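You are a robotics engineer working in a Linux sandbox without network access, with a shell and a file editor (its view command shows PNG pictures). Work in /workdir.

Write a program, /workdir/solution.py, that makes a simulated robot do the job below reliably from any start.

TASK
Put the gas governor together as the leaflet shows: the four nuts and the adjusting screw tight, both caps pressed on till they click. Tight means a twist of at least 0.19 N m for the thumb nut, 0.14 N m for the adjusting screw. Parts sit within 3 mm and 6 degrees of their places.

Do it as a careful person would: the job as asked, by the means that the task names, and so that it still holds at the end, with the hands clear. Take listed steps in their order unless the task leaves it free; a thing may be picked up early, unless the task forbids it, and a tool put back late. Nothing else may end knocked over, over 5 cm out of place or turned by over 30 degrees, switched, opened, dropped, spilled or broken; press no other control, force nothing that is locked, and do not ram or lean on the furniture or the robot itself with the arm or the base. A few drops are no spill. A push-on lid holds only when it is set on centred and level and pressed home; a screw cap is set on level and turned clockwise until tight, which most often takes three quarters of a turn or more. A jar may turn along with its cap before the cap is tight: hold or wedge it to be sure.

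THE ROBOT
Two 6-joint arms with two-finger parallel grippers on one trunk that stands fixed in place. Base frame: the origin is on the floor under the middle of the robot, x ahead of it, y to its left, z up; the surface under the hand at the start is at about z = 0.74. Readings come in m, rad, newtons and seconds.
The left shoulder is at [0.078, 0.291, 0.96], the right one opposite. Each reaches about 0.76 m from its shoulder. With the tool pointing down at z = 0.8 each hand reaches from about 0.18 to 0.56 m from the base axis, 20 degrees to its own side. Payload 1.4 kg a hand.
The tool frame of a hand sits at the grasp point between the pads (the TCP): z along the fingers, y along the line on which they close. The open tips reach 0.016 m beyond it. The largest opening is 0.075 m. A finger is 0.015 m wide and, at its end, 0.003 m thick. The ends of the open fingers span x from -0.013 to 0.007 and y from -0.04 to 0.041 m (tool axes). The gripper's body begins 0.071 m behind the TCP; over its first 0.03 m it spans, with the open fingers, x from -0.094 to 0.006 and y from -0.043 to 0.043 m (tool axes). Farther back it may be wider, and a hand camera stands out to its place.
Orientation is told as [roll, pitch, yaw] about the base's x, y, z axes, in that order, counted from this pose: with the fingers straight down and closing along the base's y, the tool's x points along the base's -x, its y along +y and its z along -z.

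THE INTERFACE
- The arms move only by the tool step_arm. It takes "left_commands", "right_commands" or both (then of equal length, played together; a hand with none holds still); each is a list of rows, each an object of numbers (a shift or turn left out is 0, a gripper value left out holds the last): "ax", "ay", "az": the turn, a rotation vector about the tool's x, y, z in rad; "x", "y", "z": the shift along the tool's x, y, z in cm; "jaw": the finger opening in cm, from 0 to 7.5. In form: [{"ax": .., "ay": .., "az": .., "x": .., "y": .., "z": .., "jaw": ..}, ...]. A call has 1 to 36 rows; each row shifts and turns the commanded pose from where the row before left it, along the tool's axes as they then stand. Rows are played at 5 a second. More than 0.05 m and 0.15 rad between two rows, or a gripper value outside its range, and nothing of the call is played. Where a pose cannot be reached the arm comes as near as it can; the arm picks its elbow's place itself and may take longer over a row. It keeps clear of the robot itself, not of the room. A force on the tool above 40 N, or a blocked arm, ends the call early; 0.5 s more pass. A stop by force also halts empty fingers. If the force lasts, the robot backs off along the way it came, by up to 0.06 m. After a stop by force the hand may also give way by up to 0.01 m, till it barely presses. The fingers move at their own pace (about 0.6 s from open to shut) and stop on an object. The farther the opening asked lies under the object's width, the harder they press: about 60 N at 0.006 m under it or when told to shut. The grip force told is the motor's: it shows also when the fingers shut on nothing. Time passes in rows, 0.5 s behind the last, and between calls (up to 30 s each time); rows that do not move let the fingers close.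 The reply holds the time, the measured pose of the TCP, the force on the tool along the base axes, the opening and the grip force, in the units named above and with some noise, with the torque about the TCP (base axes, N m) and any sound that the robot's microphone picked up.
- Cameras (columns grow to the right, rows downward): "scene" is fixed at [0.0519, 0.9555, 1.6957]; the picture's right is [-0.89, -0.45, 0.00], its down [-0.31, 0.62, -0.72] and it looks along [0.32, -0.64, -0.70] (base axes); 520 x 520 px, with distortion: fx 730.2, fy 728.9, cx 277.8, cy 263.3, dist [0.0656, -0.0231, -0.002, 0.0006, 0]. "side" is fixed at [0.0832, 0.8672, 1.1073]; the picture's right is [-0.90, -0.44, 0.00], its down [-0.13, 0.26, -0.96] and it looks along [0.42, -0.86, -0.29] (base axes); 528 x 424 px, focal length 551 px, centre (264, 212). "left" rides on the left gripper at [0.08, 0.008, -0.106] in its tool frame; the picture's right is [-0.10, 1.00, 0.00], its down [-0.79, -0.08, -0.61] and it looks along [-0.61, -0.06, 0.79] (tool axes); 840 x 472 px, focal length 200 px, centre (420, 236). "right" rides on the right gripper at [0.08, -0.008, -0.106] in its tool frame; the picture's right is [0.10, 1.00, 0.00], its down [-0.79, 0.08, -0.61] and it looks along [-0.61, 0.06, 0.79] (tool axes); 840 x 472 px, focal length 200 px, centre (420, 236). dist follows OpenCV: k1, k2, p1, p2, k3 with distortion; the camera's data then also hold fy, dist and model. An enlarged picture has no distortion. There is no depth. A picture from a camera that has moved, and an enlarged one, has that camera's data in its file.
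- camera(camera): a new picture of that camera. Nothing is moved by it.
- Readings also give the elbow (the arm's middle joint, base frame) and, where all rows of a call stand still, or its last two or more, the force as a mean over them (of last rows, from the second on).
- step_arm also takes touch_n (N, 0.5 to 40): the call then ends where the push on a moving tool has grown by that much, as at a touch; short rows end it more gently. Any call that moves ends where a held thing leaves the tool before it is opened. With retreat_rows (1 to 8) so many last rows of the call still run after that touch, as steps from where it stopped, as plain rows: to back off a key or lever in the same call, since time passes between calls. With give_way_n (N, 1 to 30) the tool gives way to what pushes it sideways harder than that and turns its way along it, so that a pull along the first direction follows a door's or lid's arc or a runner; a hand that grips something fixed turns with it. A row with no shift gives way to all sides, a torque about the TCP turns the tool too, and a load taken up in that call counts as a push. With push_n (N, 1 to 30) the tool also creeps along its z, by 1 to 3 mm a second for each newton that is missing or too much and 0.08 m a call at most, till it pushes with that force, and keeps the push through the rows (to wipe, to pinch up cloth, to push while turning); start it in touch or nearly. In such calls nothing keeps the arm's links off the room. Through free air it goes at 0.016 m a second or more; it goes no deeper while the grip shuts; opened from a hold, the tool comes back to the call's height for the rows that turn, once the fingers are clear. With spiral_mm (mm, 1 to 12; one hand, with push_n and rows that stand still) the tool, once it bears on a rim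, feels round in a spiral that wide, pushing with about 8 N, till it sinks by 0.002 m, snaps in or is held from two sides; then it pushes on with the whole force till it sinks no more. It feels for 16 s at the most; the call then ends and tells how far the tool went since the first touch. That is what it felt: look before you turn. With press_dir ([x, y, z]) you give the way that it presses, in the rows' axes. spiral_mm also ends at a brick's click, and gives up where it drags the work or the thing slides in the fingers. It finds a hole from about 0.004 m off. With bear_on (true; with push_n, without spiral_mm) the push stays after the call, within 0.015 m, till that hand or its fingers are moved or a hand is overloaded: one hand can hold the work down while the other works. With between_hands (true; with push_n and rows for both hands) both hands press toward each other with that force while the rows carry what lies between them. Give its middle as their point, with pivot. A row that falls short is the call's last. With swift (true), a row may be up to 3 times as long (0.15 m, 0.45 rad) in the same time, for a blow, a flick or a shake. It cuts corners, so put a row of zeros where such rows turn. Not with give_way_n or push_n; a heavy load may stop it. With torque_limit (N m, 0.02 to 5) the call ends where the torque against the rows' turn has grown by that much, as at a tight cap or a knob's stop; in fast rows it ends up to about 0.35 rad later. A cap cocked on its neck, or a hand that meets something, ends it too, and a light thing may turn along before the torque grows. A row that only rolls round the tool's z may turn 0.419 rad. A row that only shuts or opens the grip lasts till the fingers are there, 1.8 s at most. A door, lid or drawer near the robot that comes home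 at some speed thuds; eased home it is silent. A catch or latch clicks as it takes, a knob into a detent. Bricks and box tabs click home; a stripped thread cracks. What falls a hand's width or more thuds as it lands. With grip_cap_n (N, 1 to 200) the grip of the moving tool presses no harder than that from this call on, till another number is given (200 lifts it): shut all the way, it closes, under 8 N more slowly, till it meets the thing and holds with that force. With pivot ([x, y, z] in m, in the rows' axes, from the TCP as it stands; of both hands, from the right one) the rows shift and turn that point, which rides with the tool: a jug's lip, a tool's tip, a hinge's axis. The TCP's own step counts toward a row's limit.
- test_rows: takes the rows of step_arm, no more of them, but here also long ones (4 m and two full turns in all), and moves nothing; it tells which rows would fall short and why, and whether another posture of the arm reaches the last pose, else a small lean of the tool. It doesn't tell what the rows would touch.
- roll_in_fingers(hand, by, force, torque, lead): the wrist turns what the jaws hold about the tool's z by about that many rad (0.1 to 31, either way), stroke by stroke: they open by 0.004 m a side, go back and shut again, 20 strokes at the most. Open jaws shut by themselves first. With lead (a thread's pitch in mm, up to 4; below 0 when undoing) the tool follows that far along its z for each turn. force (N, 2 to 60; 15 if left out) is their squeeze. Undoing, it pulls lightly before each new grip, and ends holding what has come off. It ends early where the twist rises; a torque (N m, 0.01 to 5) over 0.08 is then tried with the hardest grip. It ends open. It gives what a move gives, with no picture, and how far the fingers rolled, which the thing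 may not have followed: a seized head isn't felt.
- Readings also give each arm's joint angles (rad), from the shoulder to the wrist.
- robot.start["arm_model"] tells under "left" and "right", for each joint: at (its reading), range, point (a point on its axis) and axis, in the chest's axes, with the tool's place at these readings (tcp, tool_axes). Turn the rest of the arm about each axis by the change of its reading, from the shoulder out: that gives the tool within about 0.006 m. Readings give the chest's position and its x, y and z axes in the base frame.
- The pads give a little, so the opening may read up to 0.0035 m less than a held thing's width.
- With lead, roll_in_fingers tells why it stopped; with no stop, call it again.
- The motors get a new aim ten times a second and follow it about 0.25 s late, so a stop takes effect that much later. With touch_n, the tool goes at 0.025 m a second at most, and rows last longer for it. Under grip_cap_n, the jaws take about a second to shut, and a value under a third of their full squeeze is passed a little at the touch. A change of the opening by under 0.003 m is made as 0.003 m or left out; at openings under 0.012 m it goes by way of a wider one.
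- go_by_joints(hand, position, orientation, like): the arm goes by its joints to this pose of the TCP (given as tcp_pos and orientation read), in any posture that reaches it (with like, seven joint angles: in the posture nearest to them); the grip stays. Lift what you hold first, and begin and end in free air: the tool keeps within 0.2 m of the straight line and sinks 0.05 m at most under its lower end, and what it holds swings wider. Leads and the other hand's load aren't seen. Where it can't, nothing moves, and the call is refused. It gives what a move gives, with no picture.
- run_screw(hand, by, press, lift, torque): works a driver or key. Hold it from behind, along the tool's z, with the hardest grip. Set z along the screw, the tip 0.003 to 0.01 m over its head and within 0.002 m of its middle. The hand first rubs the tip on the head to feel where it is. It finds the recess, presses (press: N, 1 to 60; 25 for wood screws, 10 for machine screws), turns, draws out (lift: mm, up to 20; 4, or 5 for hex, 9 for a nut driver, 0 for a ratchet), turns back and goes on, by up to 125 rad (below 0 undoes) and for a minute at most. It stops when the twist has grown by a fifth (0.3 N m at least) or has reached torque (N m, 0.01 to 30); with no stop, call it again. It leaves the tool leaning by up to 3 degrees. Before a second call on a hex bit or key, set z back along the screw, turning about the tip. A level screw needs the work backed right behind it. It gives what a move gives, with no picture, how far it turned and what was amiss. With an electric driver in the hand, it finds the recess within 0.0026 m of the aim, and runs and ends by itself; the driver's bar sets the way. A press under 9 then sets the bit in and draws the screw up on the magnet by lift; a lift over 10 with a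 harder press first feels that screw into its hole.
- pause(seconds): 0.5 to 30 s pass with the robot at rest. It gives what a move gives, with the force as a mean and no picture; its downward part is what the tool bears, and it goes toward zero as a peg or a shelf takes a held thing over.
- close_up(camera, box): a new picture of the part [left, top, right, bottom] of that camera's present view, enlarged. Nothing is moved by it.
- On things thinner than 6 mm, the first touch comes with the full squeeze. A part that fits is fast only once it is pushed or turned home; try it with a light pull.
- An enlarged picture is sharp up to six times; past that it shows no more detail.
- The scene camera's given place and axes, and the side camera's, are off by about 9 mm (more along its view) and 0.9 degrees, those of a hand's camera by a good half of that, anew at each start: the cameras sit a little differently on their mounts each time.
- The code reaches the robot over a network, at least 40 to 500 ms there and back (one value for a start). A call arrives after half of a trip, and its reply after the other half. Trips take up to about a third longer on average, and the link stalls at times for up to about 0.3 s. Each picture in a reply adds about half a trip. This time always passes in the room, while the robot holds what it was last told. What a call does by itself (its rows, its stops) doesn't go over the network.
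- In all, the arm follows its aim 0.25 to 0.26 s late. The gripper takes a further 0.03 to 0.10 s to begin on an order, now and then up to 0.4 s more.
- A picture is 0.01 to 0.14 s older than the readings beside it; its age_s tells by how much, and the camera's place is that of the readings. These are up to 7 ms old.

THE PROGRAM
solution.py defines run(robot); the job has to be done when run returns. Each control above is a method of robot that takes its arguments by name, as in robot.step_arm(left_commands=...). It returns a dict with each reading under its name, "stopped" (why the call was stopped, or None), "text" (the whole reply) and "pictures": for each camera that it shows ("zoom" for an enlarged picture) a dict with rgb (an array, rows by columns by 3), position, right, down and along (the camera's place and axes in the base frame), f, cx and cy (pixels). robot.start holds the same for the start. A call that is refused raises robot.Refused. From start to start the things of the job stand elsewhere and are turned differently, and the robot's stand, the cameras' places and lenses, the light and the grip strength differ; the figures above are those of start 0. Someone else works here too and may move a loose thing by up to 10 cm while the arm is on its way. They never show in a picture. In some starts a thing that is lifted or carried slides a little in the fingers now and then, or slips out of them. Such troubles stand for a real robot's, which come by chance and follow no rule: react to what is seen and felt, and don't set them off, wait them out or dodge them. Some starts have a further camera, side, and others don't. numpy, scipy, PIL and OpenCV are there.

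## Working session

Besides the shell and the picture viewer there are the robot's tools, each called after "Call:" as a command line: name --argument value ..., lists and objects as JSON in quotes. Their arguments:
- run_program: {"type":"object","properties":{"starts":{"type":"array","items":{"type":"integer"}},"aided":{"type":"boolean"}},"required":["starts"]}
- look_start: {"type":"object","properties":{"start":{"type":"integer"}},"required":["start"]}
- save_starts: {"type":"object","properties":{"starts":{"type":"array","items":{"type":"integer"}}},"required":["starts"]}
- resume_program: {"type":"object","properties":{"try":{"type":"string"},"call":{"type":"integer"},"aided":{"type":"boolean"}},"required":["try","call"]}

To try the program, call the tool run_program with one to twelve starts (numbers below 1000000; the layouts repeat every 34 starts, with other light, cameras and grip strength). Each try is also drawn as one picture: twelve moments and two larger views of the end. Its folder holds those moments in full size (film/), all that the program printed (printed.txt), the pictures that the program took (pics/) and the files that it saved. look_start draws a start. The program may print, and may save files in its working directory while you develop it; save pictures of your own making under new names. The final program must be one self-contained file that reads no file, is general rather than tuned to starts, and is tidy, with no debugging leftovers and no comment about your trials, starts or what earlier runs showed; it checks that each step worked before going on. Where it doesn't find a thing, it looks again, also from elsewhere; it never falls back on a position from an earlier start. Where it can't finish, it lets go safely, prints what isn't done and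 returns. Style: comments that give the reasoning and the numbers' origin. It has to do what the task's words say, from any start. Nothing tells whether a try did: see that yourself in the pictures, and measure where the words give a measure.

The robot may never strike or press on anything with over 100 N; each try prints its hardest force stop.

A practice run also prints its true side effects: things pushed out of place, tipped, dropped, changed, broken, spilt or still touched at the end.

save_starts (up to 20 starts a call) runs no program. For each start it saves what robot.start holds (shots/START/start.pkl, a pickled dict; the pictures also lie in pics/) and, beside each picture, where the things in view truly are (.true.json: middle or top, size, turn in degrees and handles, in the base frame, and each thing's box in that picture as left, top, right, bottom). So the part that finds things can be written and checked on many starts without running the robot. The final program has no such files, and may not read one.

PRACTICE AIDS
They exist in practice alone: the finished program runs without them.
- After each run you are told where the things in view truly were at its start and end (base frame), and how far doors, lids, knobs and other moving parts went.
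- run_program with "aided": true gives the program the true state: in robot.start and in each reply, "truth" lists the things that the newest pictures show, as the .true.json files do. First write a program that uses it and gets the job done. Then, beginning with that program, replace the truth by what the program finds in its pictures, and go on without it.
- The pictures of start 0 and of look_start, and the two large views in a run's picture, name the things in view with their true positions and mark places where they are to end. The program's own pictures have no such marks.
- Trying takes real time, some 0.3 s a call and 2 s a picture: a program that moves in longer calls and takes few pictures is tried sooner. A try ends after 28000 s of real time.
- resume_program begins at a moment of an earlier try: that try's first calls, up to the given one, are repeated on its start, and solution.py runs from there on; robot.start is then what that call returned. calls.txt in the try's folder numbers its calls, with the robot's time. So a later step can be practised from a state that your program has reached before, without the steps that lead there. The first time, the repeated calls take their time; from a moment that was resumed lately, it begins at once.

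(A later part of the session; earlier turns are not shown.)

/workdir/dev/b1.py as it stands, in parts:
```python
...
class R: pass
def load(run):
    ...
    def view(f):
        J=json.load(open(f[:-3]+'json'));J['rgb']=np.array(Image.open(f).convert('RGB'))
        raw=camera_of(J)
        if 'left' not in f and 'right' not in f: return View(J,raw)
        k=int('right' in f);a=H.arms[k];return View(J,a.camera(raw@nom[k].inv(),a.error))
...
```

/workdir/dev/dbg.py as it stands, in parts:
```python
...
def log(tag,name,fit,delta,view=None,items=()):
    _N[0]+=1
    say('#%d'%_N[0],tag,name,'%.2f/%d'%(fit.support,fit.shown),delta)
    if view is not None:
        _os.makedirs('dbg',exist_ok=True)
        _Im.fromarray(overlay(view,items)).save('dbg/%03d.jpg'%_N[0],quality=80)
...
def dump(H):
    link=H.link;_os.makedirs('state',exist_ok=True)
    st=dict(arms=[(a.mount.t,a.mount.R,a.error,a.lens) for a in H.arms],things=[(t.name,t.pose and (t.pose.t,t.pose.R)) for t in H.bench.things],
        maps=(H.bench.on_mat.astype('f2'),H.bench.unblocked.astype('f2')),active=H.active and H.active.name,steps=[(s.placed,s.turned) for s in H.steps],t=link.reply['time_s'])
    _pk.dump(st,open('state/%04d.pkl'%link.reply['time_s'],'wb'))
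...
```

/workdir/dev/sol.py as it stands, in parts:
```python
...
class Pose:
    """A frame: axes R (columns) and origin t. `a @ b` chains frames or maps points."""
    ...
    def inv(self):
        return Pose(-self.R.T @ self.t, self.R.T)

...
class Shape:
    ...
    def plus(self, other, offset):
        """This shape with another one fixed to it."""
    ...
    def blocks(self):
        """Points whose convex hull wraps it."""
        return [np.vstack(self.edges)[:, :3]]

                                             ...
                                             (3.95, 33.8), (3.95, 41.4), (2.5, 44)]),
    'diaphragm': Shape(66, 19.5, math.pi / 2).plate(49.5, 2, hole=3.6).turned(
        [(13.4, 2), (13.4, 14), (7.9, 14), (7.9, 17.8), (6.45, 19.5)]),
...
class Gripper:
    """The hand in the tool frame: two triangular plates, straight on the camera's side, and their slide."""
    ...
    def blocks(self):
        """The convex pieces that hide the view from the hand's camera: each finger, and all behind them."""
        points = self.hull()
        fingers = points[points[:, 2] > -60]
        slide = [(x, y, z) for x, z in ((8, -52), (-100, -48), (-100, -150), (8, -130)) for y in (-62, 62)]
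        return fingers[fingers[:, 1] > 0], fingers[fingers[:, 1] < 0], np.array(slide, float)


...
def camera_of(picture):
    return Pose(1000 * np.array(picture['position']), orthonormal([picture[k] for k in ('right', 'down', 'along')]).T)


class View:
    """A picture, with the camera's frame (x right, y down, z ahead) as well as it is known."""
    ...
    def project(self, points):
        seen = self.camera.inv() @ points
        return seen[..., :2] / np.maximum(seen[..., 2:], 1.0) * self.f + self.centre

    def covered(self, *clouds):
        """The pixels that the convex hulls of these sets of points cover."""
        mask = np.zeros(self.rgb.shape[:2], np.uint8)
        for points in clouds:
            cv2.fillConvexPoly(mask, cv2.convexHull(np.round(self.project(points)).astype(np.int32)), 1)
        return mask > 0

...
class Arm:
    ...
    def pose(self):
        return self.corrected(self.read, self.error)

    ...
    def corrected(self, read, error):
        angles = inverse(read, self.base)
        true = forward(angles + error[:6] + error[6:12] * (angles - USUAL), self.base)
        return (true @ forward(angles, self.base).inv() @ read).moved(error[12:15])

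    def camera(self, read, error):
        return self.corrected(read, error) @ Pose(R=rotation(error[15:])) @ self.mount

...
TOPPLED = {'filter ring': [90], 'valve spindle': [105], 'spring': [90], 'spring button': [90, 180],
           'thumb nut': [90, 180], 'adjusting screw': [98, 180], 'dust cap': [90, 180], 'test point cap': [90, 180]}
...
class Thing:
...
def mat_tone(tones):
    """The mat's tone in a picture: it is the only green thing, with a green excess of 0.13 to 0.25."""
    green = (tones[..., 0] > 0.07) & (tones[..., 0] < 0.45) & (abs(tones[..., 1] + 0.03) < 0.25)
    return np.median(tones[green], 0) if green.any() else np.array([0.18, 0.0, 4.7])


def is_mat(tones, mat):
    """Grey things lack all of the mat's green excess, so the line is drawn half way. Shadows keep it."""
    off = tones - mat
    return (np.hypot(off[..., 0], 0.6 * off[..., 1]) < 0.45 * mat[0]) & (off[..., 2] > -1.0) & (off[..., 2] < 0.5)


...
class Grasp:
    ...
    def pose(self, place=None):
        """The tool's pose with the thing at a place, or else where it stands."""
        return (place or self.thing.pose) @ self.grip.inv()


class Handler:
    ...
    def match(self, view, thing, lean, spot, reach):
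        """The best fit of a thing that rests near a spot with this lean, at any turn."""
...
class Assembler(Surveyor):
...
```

```bash
cd /workdir/dev && cat > views.py <<'E'
"""rebuilds the views of logged examines"""
from sol import *
import glob,re,json,pickle,os
from PIL import Image
np.set_printoptions(precision=2,suppress=True,linewidth=170,floatmode='fixed')
class R: pass
def handler(run,t=1e9):
    r=R();r.start=pickle.load(open('/workdir/shots/0/start.pkl','rb'));H=Assembler(r)
    F=sorted(glob.glob(f'/workdir/runs/{run}/state/*.pkl'));f=([f for f in F if int(f[-8:-4])<=t] or F[:1])[-1];D=pickle.load(open(f,'rb'))
    for a,(tt,Rm,e,l) in zip(H.arms,D['arms']): a.mount0=a.mount;a.mount=Pose(tt,Rm);a.error=e
    H.bench.things=[Thing(n,p and Pose(*p)) for n,p in D['things']];b=H.bench.body=[t for t in H.bench.things if t.name=='body'][0]
    H.bench.on_mat,H.bench.unblocked=[m.astype(float) for m in D['maps']]
    for st in H.steps[:-len(D['steps'])]: b.shape=b.shape.plus(st.shape,(*st.at,st.seat))
    H.steps=H.steps[-len(D['steps']):]
    return H
def view_of(H,f,arm,opening=75):
    p=json.load(open(f[:-3]+'json'));p['rgb']=np.array(Image.open(f).convert('RGB'))
    read=camera_of(p)@arm.mount0.inv()
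    return View(p,arm.camera(read,arm.error),[(Gripper(opening),arm.corrected(read,arm.error))])
_T={}
def thumbs(run):
    c=f'/tmp/th_{run}.pkl'
    if not os.path.exists(c):
        F=sorted(glob.glob(f'/workdir/runs/{run}/pics/*_zoom.png'),key=lambda f:int(os.path.basename(f).split('_')[0]))
        pickle.dump((F,np.array([np.array(Image.open(f).convert('L').resize((24,14),Image.BOX)) for f in F],'f4')),open(c,'wb'))
    return pickle.load(open(c,'rb'))
def logged(run,n,H,pos):
    im=Image.open(f'/workdir/runs/{run}/dbg/%03d.jpg'%n);F,T=thumbs(run)
    f=F[abs(T-np.array(im.convert('L').resize((24,14),Image.BOX),'f4')).mean((1,2)).argmin()]
    r,g,b=np.array(im).astype(int).transpose(2,0,1);mag=np.argwhere((r>190)&(b>190)&(g<110))[:,::-1]
    c=(mag.min(0)+mag.max(0))/2 if len(mag) else np.array([420,236])
    return min((view_of(H,f,a) for a in H.arms),key=lambda v:np.linalg.norm(v.project(np.array(pos)+[0,0,8])-c))
def examines(run):
    t=0
    for l in open(f'/workdir/runs/{run}/log.txt'):
        if l.startswith(('STEP','TROUBLE')): t=float(l.split()[-1])
        m=re.match(r'#(\d+) examine ([a-z ]+) ([\d.]+)/(\d+) \[(.*)\]',l)
        if m: yield int(m[1]),m[2],float(m[3]),[float(x) for x in m[5].split()],t
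E
cat > q15.py <<'E'
from views import *
import sol,sys
sol_round=sol.mat_round;last=[]
def spy(view,shape,pose):
    inside=view.covered(pose@shape.blocks()[0]);t=view.tones
    last[:]=[sol_round(view,shape,pose),is_mat(t,mat_tone(t))[inside].mean()];return 1
sol.mat_round=spy
runs=sorted(os.path.basename(d) for d in glob.glob('/workdir/runs/06[379]_*'))[int(sys.argv[1])::2]
for run in runs:
    seen=[]
    for n,name,s,v,t in examines(run):
        if s>0.45 and v[3]<30 or name in('cover','diaphragm','body') or any(np.linalg.norm(np.subtract(v[:2],q))<25 for q in seen): continue
        seen.append(v[:2]);H=handler(run,t);view=logged(run,n,H,v[:3])
        ray=view.camera.R@[*((view.size/2-view.centre)/view.f),1];spot=view.camera.t+ray*(750-view.camera.t[2])/ray[2]
        if np.linalg.norm(spot[:2]-v[:2])>45: spot=np.array(v[:3])
        H.bench.things=[H.bench.body];out=[]
        for nm in TOPPLED:
            th=Thing(nm);fit=H.match(view,th,th.leans[1],spot,20);out.append((fit.support,nm[:9],fit.shown,*last))
        out.sort(reverse=True)
        print(run[4:],n,name[:9],s,np.round(v[:2]),round(v[3]),'|',' | '.join('%.2f %s %d b%.2f i%.2f'%o for o in out[:2]),flush=True)
E
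(timeout 560 python3 q15.py 0 > /tmp/q15_0.txt 2>&1 & timeout 560 python3 q15.py 1 > /tmp/q15_1.txt 2>&1; wait); cat /tmp/q15_0.txt /tmp/q15_1.txt | cut -c1-150
```

```text
start24 25 valve spi 0.27 [410.00  74.00] 0 | 0.61 thumb nut 92 b0.51 i0.03 | 0.60 test poin 23 b0.41 i0.02
start26 19 test poin 0.16 [341.00  50.00] 0 | 0.61 filter ri 34 b0.33 i0.00 | 0.43 dust cap 49 b0.23 i0.00
start26 30 dust cap 0.13 [ 477.00 -565.00] 0 | 0.54 spring bu 116 b0.21 i0.00 | 0.40 spring 137 b0.21 i0.00
start26 31 thumb nut 0.09 [651.00 446.00] 0 | 0.30 spring 103 b0.64 i0.98 | 0.29 test poin 77 b0.38 i0.07
start26 33 spring 0.18 [ 422.00 -525.00] 0 | 0.78 spring 137 b0.21 i0.01 | 0.76 filter ri 98 b0.22 i0.04
start26 131 adjusting 0.1 [727.00 523.00] 0 | 0.46 test poin 79 b0.38 i0.06 | 0.31 spring 103 b0.64 i0.97
start26 134 adjusting 0.03 [373.00  48.00] 0 | 1.04 spring 25 b0.37 i0.01 | 1.01 test poin 13 b0.37 i0.01
start26 149 dust cap 0.19 [ 455.00 -545.00] 0 | 0.80 spring 137 b0.05 i0.00 | 0.73 filter ri 114 b0.20 i0.05
start26 230 dust cap 0.05 [ 291.00 -518.00] 0 | 0.25 filter ri 84 b0.80 i0.82 | 0.12 valve spi 192 b0.79 i0.81
start26 232 test poin 0.13 [684.00 511.00] 0 | 0.45 test poin 79 b0.37 i0.06 | 0.31 spring 103 b0.64 i0.97
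start28 18 adjusting 0.15 [588.00 560.00] 0 | 0.44 spring bu 93 b0.44 i0.00 | 0.41 spring 138 b0.45 i0.08
start30 24 dust cap 0.13 [733.00 -38.00] 0 | 0.33 spring 103 b0.20 i0.00 | 0.28 test poin 82 b0.61 i0.92
start30 56 spring 0.4 [503.00 509.00] 1 | 0.54 spring 138 b0.93 i0.31 | 0.49 test poin 70 b0.49 i0.00
start30 58 valve spi 0.66 [476.00 582.00] 104 | 0.66 valve spi 167 b1.00 i0.09 | 0.44 spring bu 93 b0.72 i0.21
start30 68 valve spi 0.61 [390.00 523.00] 104 | 0.61 valve spi 170 b1.00 i0.10 | 0.33 spring bu 92 b0.70 i0.00
start30 79 valve spi 0.58 [334.00 513.00] 105 | 0.41 spring bu 116 b0.69 i0.00 | 0.35 test poin 73 b0.65 i0.34
start30 151 thumb nut 0.82 [264.00 -31.00] 90 | 0.81 thumb nut 138 b1.00 i0.03 | 0.68 spring bu 115 b1.00 i0.01
start30 204 thumb nut 0.04 [217.00 381.00] 90 | 0.05 thumb nut 113 b1.00 i1.00 | 0.05 spring 84 b1.00 i1.00
start30 251 test poin 0.16 [446.00 271.00] 0 | 0.83 thumb nut 94 b0.40 i0.00 | 0.72 spring 137 b0.71 i0.99
start30 273 thumb nut 0.61 [253.00 449.00] 90 | 0.62 test poin 73 b0.98 i0.04 | 0.61 thumb nut 144 b1.00 i0.07
start30 276 adjusting 0.06 [166.00 337.00] 0 | 0.31 spring 82 b0.62 i0.98 | 0.29 valve spi 158 b0.65 i0.79
start170 148 test poin 0.09 [319.00   5.00] 0 | 0.57 filter ri 35 b0.31 i0.01 | 0.47 test poin 28 b0.37 i0.06
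start170 171 thumb nut 0.62 [582.00  43.00] 180 | 0.44 test poin 80 b0.71 i0.41 | 0.39 spring bu 122 b1.00 i0.07
start178 135 thumb nut 0.65 [458.00  79.00] 180 | 0.45 test poin 73 b0.92 i0.01 | 0.30 spring bu 116 b0.96 i0.06
start186 25 thumb nut 0.44 [ 339.00 -146.00] 0 | 0.29 test poin 73 b0.69 i0.11 | 0.25 thumb nut 101 b0.72 i0.64
start186 29 spring bu 0.32 [453.00 732.00] 0 | 0.42 thumb nut 138 b0.66 i0.06 | 0.41 test poin 72 b0.54 i0.01
start171 46 valve spi 0.71 [364.00 275.00] 105 | 0.70 valve spi 168 b0.85 i0.05 | 0.43 adjusting 101 b0.32 i0.12
start179 89 test poin 0.22 [ 719.00 -134.00] 0 | 0.75 spring 137 b0.28 i0.00 | 0.50 thumb nut 138 b0.41 i0.00
start179 90 spring bu 0.3 [637.00 184.00] 0 | 0.71 spring 103 b0.63 i0.00 | 0.50 spring bu 120 b0.78 i0.05
start179 91 spring 0.17 [455.00 753.00] 0 | 0.73 spring 137 b0.03 i0.08 | 0.62 filter ri 114 b0.32 i0.20
start179 98 dust cap 0.09 [768.00 -93.00] 0 | 0.38 spring 137 b0.72 i0.97 | 0.25 test poin 68 b0.64 i0.86
start179 107 thumb nut 0.32 [362.00  15.00] 0 | 1.13 dust cap 14 b0.27 i0.01 | 1.01 test poin 15 b0.50 i0.02
start187 169 test poin 0.1 [343.00  42.00] 0 | 0.60 spring 87 b0.35 i0.05 | 0.60 filter ri 38 b0.37 i0.00
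start189 115 thumb nut 0.81 [ 328.00 -187.00] 180 | 0.42 test poin 82 b0.93 i0.01 | 0.31 thumb nut 164 b1.00 i0.02
start23 28 spring bu 0.27 [713.00  64.00] 0 | 0.65 test poin 83 b0.00 i0.00 | 0.50 spring 137 b0.00 i0.00
start25 24 thumb nut 0.26 [402.00 124.00] 0 | 0.75 spring 96 b0.49 i0.03 | 0.70 test poin 43 b0.34 i0.01
start29 23 spring 0.07 [569.00  -9.00] 0 | 0.85 spring 34 b0.34 i0.00 | 0.71 filter ri 37 b0.40 i0.00
start29 52 test poin 0.13 [331.00 -36.00] 0 | 0.76 filter ri 30 b0.27 i0.00 | 0.76 dust cap 34 b0.29 i0.00
start172 150 adjusting 0.06 [353.00 -22.00] 0 | 0.25 filter ri 14 b0.52 i0.02 | 0.25 dust cap 81 b0.66 i0.94
start180 24 adjusting 0.27 [562.00  54.00] 0 | 0.99 spring 81 b0.30 i0.01 | 0.86 spring bu 54 b0.48 i0.02
start200 43 dust cap 0.18 [ 618.00 -262.00] 0 | 0.71 spring 137 b0.57 i0.67 | 0.63 thumb nut 138 b0.38 i0.13
start200 82 test poin 0.2 [ 699.00 -276.00] 0 | 0.77 thumb nut 139 b0.59 i0.94 | 0.74 spring 137 b0.49 i0.98
start200 83 test poin 0.21 [647.00 -93.00] 0 | 0.70 thumb nut 139 b0.28 i0.00 | 0.51 spring bu 115 b0.27 i0.00
start200 84 spring bu 0.84 [345.00 380.00] 179 | 0.29 test poin 82 b1.00 i0.00 | 0.24 spring bu 94 b0.94 i0.02
start200 137 dust cap 0.21 [ 751.00 -267.00] 0 | 0.78 thumb nut 138 b0.58 i0.94 | 0.76 spring 138 b0.53 i0.98
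start200 138 thumb nut 0.78 [312.00 -81.00] 180 | 0.41 test poin 82 b0.92 i0.01 | 0.31 spring bu 116 b0.96 i0.06
start200 147 thumb nut 0.13 [690.00 -22.00] 0 | 0.56 spring 137 b0.71 i0.95 | 0.37 test poin 73 b0.66 i0.90
start200 148 test poin 0.15 [672.00 -84.00] 0 | 0.47 spring 83 b0.16 i0.00 | 0.38 test poin 83 b0.14 i0.00
start200 150 thumb nut 0.78 [ 258.00 -115.00] 180 | 0.38 test poin 82 b0.90 i0.01 | 0.33 thumb nut 145 b0.99 i0.01
start200 160 thumb nut 0.78 [ 248.00 -181.00] 180 | 0.39 test poin 72 b0.92 i0.00 | 0.33 spring bu 93 b0.95 i0.02
```

```bash
cd /workdir; ls src dev tools; wc -l src/*; cat src/10_geometry.py src/20_shapes.py
```

```text
dev:
__pycache__
_state.py
b1.py
b2.py
b3.py
base.py
build.py
dbg.py
e1.py
e10.py
e11.py
e12.py
e13.py
e14.py
e15.py
e16.py
e17.py
e18.py
e19.py
e2.py
e20.py
e21.py
e22.py
e3.py
e4.py
e5.py
e6.py
e7.py
e8.py
e9.py
edge0.py
m1.pkl
m1.py
m2.pkl
m2.py
m3.py
m4.py
m5.py
main.py
maps.py
plan_view.py
q1.py
q10.py
q11.py
q12.py
q13.py
q14.py
q15.py
q2.py
q3.py
q4.py
q5.py
q6.py
q7.py
q8.py
q9.py
resume.py
sol.py
t1.py
t2.py
t3.py
t4.py
t5.py
t6.py
t6b.py
u1.py
u2.py
u2b.py
u3.py
u4.py
u5.py
views.py

src:
10_geometry.py
20_shapes.py
30_fitting.py
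40_arm.py
50_bench.py
60_handling.py
70_survey.py
80_assembly.py

tools:
dia.py
dump.py
mont.py
moves.py
post.py
rep.py
sum.sh
   116 src/10_geometry.py
   262 src/20_shapes.py
   200 src/30_fitting.py
   250 src/40_arm.py
   186 src/50_bench.py
   453 src/60_handling.py
   183 src/70_survey.py
   498 src/80_assembly.py
  2148 total
"""Puts the gas governor together as its leaflet shows.

The arms' readings are some degrees off and the fits leave under a millimetre, so everything is done by
sight: outlines of the parts are fitted to the pictures of the hands' cameras. The program

1. finds the body, and calibrates both arms by looking at it from several sides;
2. maps the bench and finds the other parts;
3. moves the body, if need be, to where the hands can turn all four nuts;
4. fetches each part in turn, measures it in the fingers and the governor under it, sets it in, and checks it
   by sight, height, twist or click.

A part that was moved, has slipped or has toppled is looked for and taken again.
"""
import itertools
import math
from contextlib import contextmanager

import cv2
import numpy as np
from scipy import ndimage
from scipy.optimize import least_squares

# Lengths are in mm and angles in rad throughout; the robot's m and cm are converted in Arm.
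TABLE = 740.0  # height of the bench, from the task
UP = np.array([0.0, 0.0, 1.0])


class Trouble(Exception):
    """A step did not work out."""


# ---------------------------------------------------------------- rigid motions

def rotation(vector):
    return cv2.Rodrigues(np.asarray(vector, float))[0]


def rotvec(matrix):
    """Rotation vector of a matrix; OpenCV's own rounds small turns off to zero."""
    axis = 0.5 * np.array([matrix[2, 1] - matrix[1, 2], matrix[0, 2] - matrix[2, 0], matrix[1, 0] - matrix[0, 1]])
    sine, cosine = np.linalg.norm(axis), 0.5 * (np.trace(matrix) - 1)
    if cosine < -0.9:
        return cv2.Rodrigues(np.ascontiguousarray(matrix))[0].ravel()
    return axis * (math.atan2(sine, cosine) / sine if sine > 1e-9 else 1.0)


def about_z(angle):
    return rotation([0, 0, angle])


def unit(v):
    v = np.asarray(v, float)
    return v / (np.linalg.norm(v, axis=-1, keepdims=True) + 1e-12)


def wrap(angle, period=2 * math.pi):
    return (angle + period / 2) % period - period / 2


def circle(radius, n=24):
    angles = np.arange(n) * 2 * math.pi / n
    return radius * np.c_[np.cos(angles), np.sin(angles), np.zeros(n)]


def orthonormal(matrix):
    u, _, v = np.linalg.svd(np.array(matrix, float))
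    return u @ v


class Pose:
    """A frame: axes R (columns) and origin t. `a @ b` chains frames or maps points."""

    def __init__(self, t=(0, 0, 0), R=None):
        self.t = np.array(t, float)
        self.R = np.eye(3) if R is None else np.array(R, float)

    def __matmul__(self, other):
        if isinstance(other, Pose):
            return Pose(self.R @ other.t + self.t, self.R @ other.R)
        return np.asarray(other, float) @ self.R.T + self.t

    def inv(self):
        return Pose(-self.R.T @ self.t, self.R.T)

    def moved(self, shift):
        return Pose(self.t + shift, self.R)

    def raised(self, height):
        return self.moved(UP * height)

    @property
    def yaw(self):
        return math.atan2(self.R[1, 0] - self.R[0, 1], self.R[0, 0] + self.R[1, 1])

    @property
    def azimuth(self):
        """The way that its z leans."""
        return math.atan2(self.R[1, 2], self.R[0, 2])

    @property
    def lean(self):
        return math.acos(np.clip(self.R[2, 2], -1, 1))


def standing(xy, yaw=0.0):
    return Pose([xy[0], xy[1], TABLE], about_z(yaw))


def pointing_down(heading, tilt=0.0):
    """Tool axes with the camera looking along `heading`, the fingers leaning that way by `tilt`."""
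    return about_z(heading) @ rotation([0, -tilt, 0]) @ np.diag([-1.0, 1.0, -1.0])


def heading_of(tool):
    return math.atan2(-tool.R[0, 1], tool.R[1, 1])


# ---------------------------------------------------------------- shapes
# All sizes were measured in enlarged pictures of the parts. A part's frame has its origin in the
# middle of its foot and z up its axis, the way it stands on the bench and sits in the governor.

SKIN = 0.2  # solids are shrunk by this much, so that an edge is not hidden by its own faces


class Shape:
    """Edges that show in pictures, and the solid that hides what lies behind it."""

    def __init__(self, radius, height, symmetry=0.0):
        self.radius, self.height, self.symmetry = radius, height, symmetry  # symmetry 0: round
        self.edges, self.walls, self.solids = [], [], []
        self.beneath = []  # further edges, which show only from below
        self.posts = []  # upright cylinders (x, y, radius, top) that together wrap it

    @property
    def size(self):
        """Radius of the ball round its middle that holds it."""
        return math.hypot(self.radius, self.height / 2)

    @property
    def yaw_doubt(self):
        return 0.1 if self.symmetry else 1e-4

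    def yaws(self, turn, step=0.05, lean=0.0):
        """The turns about the vertical that are worth trying, up to `turn` either way."""
        return np.arange(-turn, turn + step / 2, step) if self.symmetry or math.sin(lean) > 0.7 else [0.0]

    def doubts(self, pose, shift, lean):
        """Sigmas along its own axes when it is at rest: its height is known better than its place, and
        it turns only about the vertical."""
        up = abs(pose.R[2])
        return np.r_[shift * (1 - 0.6 * up), lean + 0.15 * up[:2], self.yaw_doubt]

    def leaning(self, lean):
        """Its pose with its axis leaning toward +x, its middle over the origin and its lowest point at z = 0."""
        lowest = min(0, *(z * math.cos(lean) - r * math.sin(lean) for _, _, r, z in self.posts))
        return Pose([-self.height / 2 * math.sin(lean), 0, -lowest], rotation([0, lean, 0]))

    def line(self, a, b, spacing=3.0):
        a, b = np.array(a, float), np.array(b, float)
        n = max(2, round(np.linalg.norm(b - a) / spacing))
        along = 0.06 + 0.88 * (np.arange(n) + 0.5) / n
        self.edges.append(np.c_[a + along[:, None] * (b - a), np.tile(unit(b - a), (n, 1))])
        return self

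    def polygon(self, corners, z, spacing=3.0):
        for a, b in zip(corners, np.roll(corners, -1, 0)):
            self.line([*a, z], [*b, z], spacing)
        return self

    def ring(self, r, z, at=(0, 0)):
        n = int(np.clip(4 * r, 12, 56))
        a = (np.arange(n) + 0.5) * 2 * np.pi / n
        c, s = np.cos(a), np.sin(a)
        self.edges.append(np.c_[at[0] + r * c, at[1] + r * s, np.full(n, z), -s, c, 0 * a])
        return self

    def turned(self, profile, bore=0.0, at=(0, 0), no_edge=()):
        """A round solid from its (radius, height) corners, bottom to top, with a bore through it."""
        radii, heights = np.array(profile, float).T
        for i, (r, z) in enumerate(profile):
            self.posts.append((*at, r, z))
            if i not in no_edge:
                self.ring(r, z, at)
            if i and r == radii[i - 1] and z - heights[i - 1] > 3:
                self.walls.append((*at, r, heights[i - 1], z))
        if bore and 'bore' not in no_edge:
            self.ring(bore, heights[-1], at)
        steps = heights + 1e-4 * np.arange(len(heights))

        def solid(x, y, z):
            r = np.hypot(x - at[0], y - at[1])
            return (r < np.interp(z + SKIN, steps, radii, 0, 0) - SKIN) & (r > (bore + SKIN if bore else -1))
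        self.solids.append(solid)
        return self

    def underside(self, *rings):
        """Rings (radius, height) that tell when a part is upside down."""
        self.beneath = [Shape(r, z).ring(r, z).edges[0] for r, z in rings]
        return self

    def plate(self, half, thickness, hole=0.0, hollow=lambda r, z: False):
        """A square with 6 mm cut off its corners, and holes for the studs."""
        cut = half - 6
        corners = [(half, cut), (cut, half), (-cut, half), (-half, cut),
                   (-half, -cut), (-cut, -half), (cut, -half), (half, -cut)]
        self.polygon(corners, thickness)
        self.posts += [(x * k, y * k, half - 39 * k + 1, thickness) for x, y in STUDS for k in (0.5, 1)]
        self.posts.append((0, 0, half, thickness))
        if thickness > 3:
            self.polygon(corners, 0, 8.0)
        if thickness > 20:
            for corner in corners:
                self.line([*corner, 0], [*corner, thickness], 6.0)
        for stud in STUDS if hole else []:
            self.ring(hole, thickness, stud)
        self.solids.append(lambda x, y, z: (np.maximum(abs(x), abs(y)) < half - SKIN)
                           & (abs(x) + abs(y) < half + cut - SKIN) & (z > 0) & (z < thickness - SKIN)
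                           & np.logical_not(hollow(np.hypot(x, y), z)))
        return self

    def plus(self, other, offset):
        """This shape with another one fixed to it."""
        dx, dy, dz = offset
        both = Shape(self.radius, max(self.height, dz + other.height), self.symmetry)
        both.edges = self.edges + [e + [dx, dy, dz, 0, 0, 0] for e in other.edges]
        both.walls = self.walls + [(x + dx, y + dy, r, a + dz, b + dz) for x, y, r, a, b in other.walls]
        both.posts = self.posts + [(x + dx, y + dy, r, top + dz) for x, y, r, top in other.posts]
        both.solids = self.solids + [lambda x, y, z: other.contains(np.stack([x - dx, y - dy, z - dz], -1))]
        return both

    def squashed(self, along, factor):
        """This shape, made narrower in one direction."""
        narrow = np.eye(3) + (factor - 1) * np.outer(along, along)
        thin = Shape(self.radius, self.height, self.symmetry)
        thin.edges = [np.c_[e[:, :3] @ narrow, unit(e[:, 3:] @ narrow)] for e in self.edges]
        thin.solids = [lambda x, y, z: self.contains(np.stack([x, y, z], -1) @ np.linalg.inv(narrow))]
        return thin

    def contains(self, points):
        near = ((np.hypot(points[..., 0], points[..., 1]) < self.radius + 1)
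                & (points[..., 2] > -1) & (points[..., 2] < self.height + 1))
        inside = np.zeros(near.shape, bool)
        x, y, z = points[near].T
        inside[near] = np.any([solid(x, y, z) for solid in self.solids], 0)
        return inside

    def blocks(self):
        """Points whose convex hull wraps it."""
        return [np.vstack(self.edges)[:, :3]]

    def outline(self, eye):
        """Points and directions of all edges, with the cylinders' flanks as seen from `eye`."""
        flanks = Shape(0, 0)
        for x, y, r, z0, z1 in self.walls:
            dx, dy = eye[0] - x, eye[1] - y
            half = math.acos(min(1.0, r / (math.hypot(dx, dy) + 1e-9)))
            for a in math.atan2(dy, dx) + np.array([half, -half]):
                foot = x + r * math.cos(a), y + r * math.sin(a)
                flanks.line([*foot, z0], [*foot, z1], 2.2)
        rows = np.vstack(self.edges + flanks.edges + (self.beneath if eye[2] < 0 else []))
        return rows[:, :3], rows[:, 3:]


STUDS = [(39.0, 39.0), (-39.0, 39.0), (-39.0, -39.0), (39.0, -39.0)]
STUD_TOP = 70.0
NIPPLE = (64.0, 0.0)  # the test point, on the port along the body's +x
NIPPLE_TOP = 54.0


def body_shape():
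    body = Shape(78, STUD_TOP, 2 * math.pi)
    body.plate(50, 46, hollow=lambda r, z: ((r < 33) & (z > 38 - SKIN)) | ((r < 19 + SKIN) & (z > 12)))
    recess = [(33 * math.cos(a), 33 * math.sin(a)) for a in np.arange(16) * math.pi / 8]
    body.polygon(recess, 46, 4.0).polygon(recess, 38, 4.0).ring(18.9, 38)
    for stud in STUDS:
        body.turned([(3, 46), (3, 68), (1.7, STUD_TOP)], at=stud, no_edge=(0, 1))
    hexagon = [(21 * math.cos(a), 20 + 21 * math.sin(a)) for a in np.arange(6) * math.pi / 3]
    for side in (1, -1):
        body.posts.append((56 * side, 0, 27, 38))
        for a, b in zip(hexagon, np.roll(hexagon, 1, 0)):
            body.line([50 * side, *a], [73.9 * side, *a], 4.0).line([73.9 * side, *a], [73.9 * side, *b], 4.0)
    body.solids.append(lambda x, y, z: (abs(x) > 49) & (abs(x) < 73.9 - SKIN) & (abs(z - 20) < 18.2 - SKIN)
                       & (0.866 * abs(y) + 0.5 * abs(z - 20) < 18.2 - SKIN))
    return body.turned([(6.5, 38), (6.5, 42), (3.9, 42), (3.9, 52.5), (2.9, NIPPLE_TOP)], at=NIPPLE,
                       no_edge=(0, 1, 2, 3))


SHAPES = {
    'body': body_shape(),
    'filter ring': Shape(18.4, 33).turned([(18.4, 1.4), (18.4, 31.5), (18.05, 33)], bore=15.35,
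                                          no_edge=(1, 'bore')).ring(14.05, 32.1),
    'valve spindle': Shape(13.5, 44).turned([(11.6, 0), (13.45, 1.9), (13.45, 5.8), (6.2, 5.8), (6.2, 33.8),
                                             (3.95, 33.8), (3.95, 41.4), (2.5, 44)]),
    'diaphragm': Shape(66, 19.5, math.pi / 2).plate(49.5, 2, hole=3.6).turned(
        [(13.4, 2), (13.4, 14), (7.9, 14), (7.9, 17.8), (6.45, 19.5)]),
    'spring': Shape(12, 38).turned([(11.55, 1.7), (11.55, 36.3)], bore=8.5),
    'spring button': Shape(13, 15).turned([(8, 0), (8, 5), (13, 5), (13, 13), (11.5, 15)],
                                          no_edge=(0, 1)).underside((6.8, 0)),
    'cover': Shape(67, 71, math.pi / 2).plate(50, 6, hole=3.3, hollow=lambda r, z: r < 15).turned(
        [(34.8, 6), (17.85, 20.7), (17.85, 70.5)], bore=14.3),
    'thumb nut': Shape(12.6, 13).turned(
        [(6.5, 0), (6.5, 3), (11.6, 3), (12.6, 4.3), (12.6, 11.5), (12.1, 12.25), (11.75, 13)], bore=4.1,
        no_edge=(1, 2, 4)).ring(3.28, 12).underside((3.28, 1), (4.1, 0), (7.1, 0.6), (11.9, 3)),
    'adjusting screw': Shape(14.4, 25).turned([(13, 0), (14.4, 1.4), (14.4, 10.9), (12.6, 10.9), (12.6, 23),
                                               (12.15, 23.9), (11, 25)], no_edge=(3, 4)),
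    'dust cap': Shape(21.6, 27).turned([(21.55, 0), (21.55, 25.4), (20, 27)]).underside((19.9, 0)),
    'test point cap': Shape(7.5, 18).turned([(7.5, 0.3), (7.5, 16), (6, 18)]).underside((5.1, 0)),
}


class Gripper:
    """The hand in the tool frame: two triangular plates, straight on the camera's side, and their slide."""

    TIP = 16.0
    THICKNESS = [0, 27, 61, 70], [2.7, 7.6, 20.6, 23]  # of a finger, by the height over its tip
    BACK = [0, 21, 46, 58, 66], [6.5, 22.4, 46.4, 64, 94]  # how far it reaches along -x there
    size, height = 86.0, -100.0  # a ball of this radius, half that far up, holds all that the camera sees of it

    def __init__(self, opening):
        self.half = opening / 2

    def outline(self):
        drawn = Shape(45, 0)
        for side in (1, -1):
            outer = [(6, 2.64, 15), (5.74, 7.61, -11.5), (7.1, 20.6, -45)]
            inner = [(5, 0.19, 16), (-6.45, 0.17, 16), (-22.4, 0.18, -5), (-46.4, 2.15, -30)]
            apex = [(5.5, 1.0, 15.6), (5.5, 2.0, 15.6)]
            for chain, spacing in ((outer, 2.0), (inner, 2.5), (apex, 0.25)):
                points = [(x, side * (self.half + y), z) for x, y, z in chain]
                    drawn.line(a, b, spacing)
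        return drawn

    def contains(self, points, margin=0.6):
        x, out, up = points[..., 0], abs(points[..., 1]) - self.half, self.TIP - points[..., 2]
        finger = ((up > -margin) & (out > 0.4 - margin) & (out < np.interp(up, *self.THICKNESS) + margin)
                  & (x < 6.3 + margin) & (x > -np.interp(up, *self.BACK) - margin))
        return finger | (up > 69 - margin) & (out < max(23, 45 - self.half) + margin) & (x < 8 + margin)

    def hull(self):
        """Points on the fingers, the slide, the wrist and the camera with its rod."""
        points = []
        for up in (0, 5, 10, 16, 23, 31, 40, 49, 58, 66):
            back, thickness = np.interp(up, *self.BACK), np.interp(up, *self.THICKNESS)
            points += [(x, side * (self.half + out), self.TIP - up) for side in (1, -1) for out in (0, thickness)
                       for x in np.linspace(-back, 6, int(back / 12) + 3)]
        points += [(x, y, -68) for x in np.linspace(-94, 8, 8) for y in np.linspace(-48, 48, 7)]
        points += [(-44 + 50 * math.cos(a), 50 * math.sin(a), z) for a in np.arange(8) * math.pi / 4
                   for z in (-110, -170)]
        points += [(x, y, -112 + z) for x, z in ((20, 10), (45, 10), (65, 0), (76, 16), (87, 23), (98, 12), (109, 0))
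                   for y in (-26, -9, 9, 26)]
        return np.array(points, float)

    def blocks(self):
        """The convex pieces that hide the view from the hand's camera: each finger, and all behind them."""
        points = self.hull()
        fingers = points[points[:, 2] > -60]
        slide = [(x, y, z) for x, z in ((8, -52), (-100, -48), (-100, -150), (8, -130)) for y in (-62, 62)]
        return fingers[fingers[:, 1] > 0], fingers[fingers[:, 1] < 0], np.array(slide, float)


# Two corners of the beam that carries the arms, and the arms' upright axes on it. It may overhang the bench.
BEAM = np.array([[-60.0, -440.0, 798.0], [160.0, 440.0, 858.0]])
BASES = {'left': np.array([60.0, 300.0]), 'right': np.array([60.0, -300.0])}


def off_robot(points):
    """The least room that points have beside or above the beam, and beside the arms' feet of 60 mm radius."""
    points = np.c_[points[:, 0], abs(points[:, 1]), points[:, 2]]
    beyond = points - BEAM[1]
    beam = np.linalg.norm(np.maximum(beyond, 0), axis=1) + np.minimum(beyond.max(1), 0)
    return min(beam.min(), np.linalg.norm(points[:, :2] - BASES['left'], axis=1).min() - 60)


def behind_beam(eye, points, margin=0.0):
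    """Which points the beam hides from an eye."""
    low, high = ((corner - eye) / (points - eye + 1e-9) for corner in (BEAM[0] - margin, BEAM[1] + margin))
    return np.maximum(np.minimum(low, high).max(-1), 0) < np.minimum(np.maximum(low, high).min(-1), 1)
```

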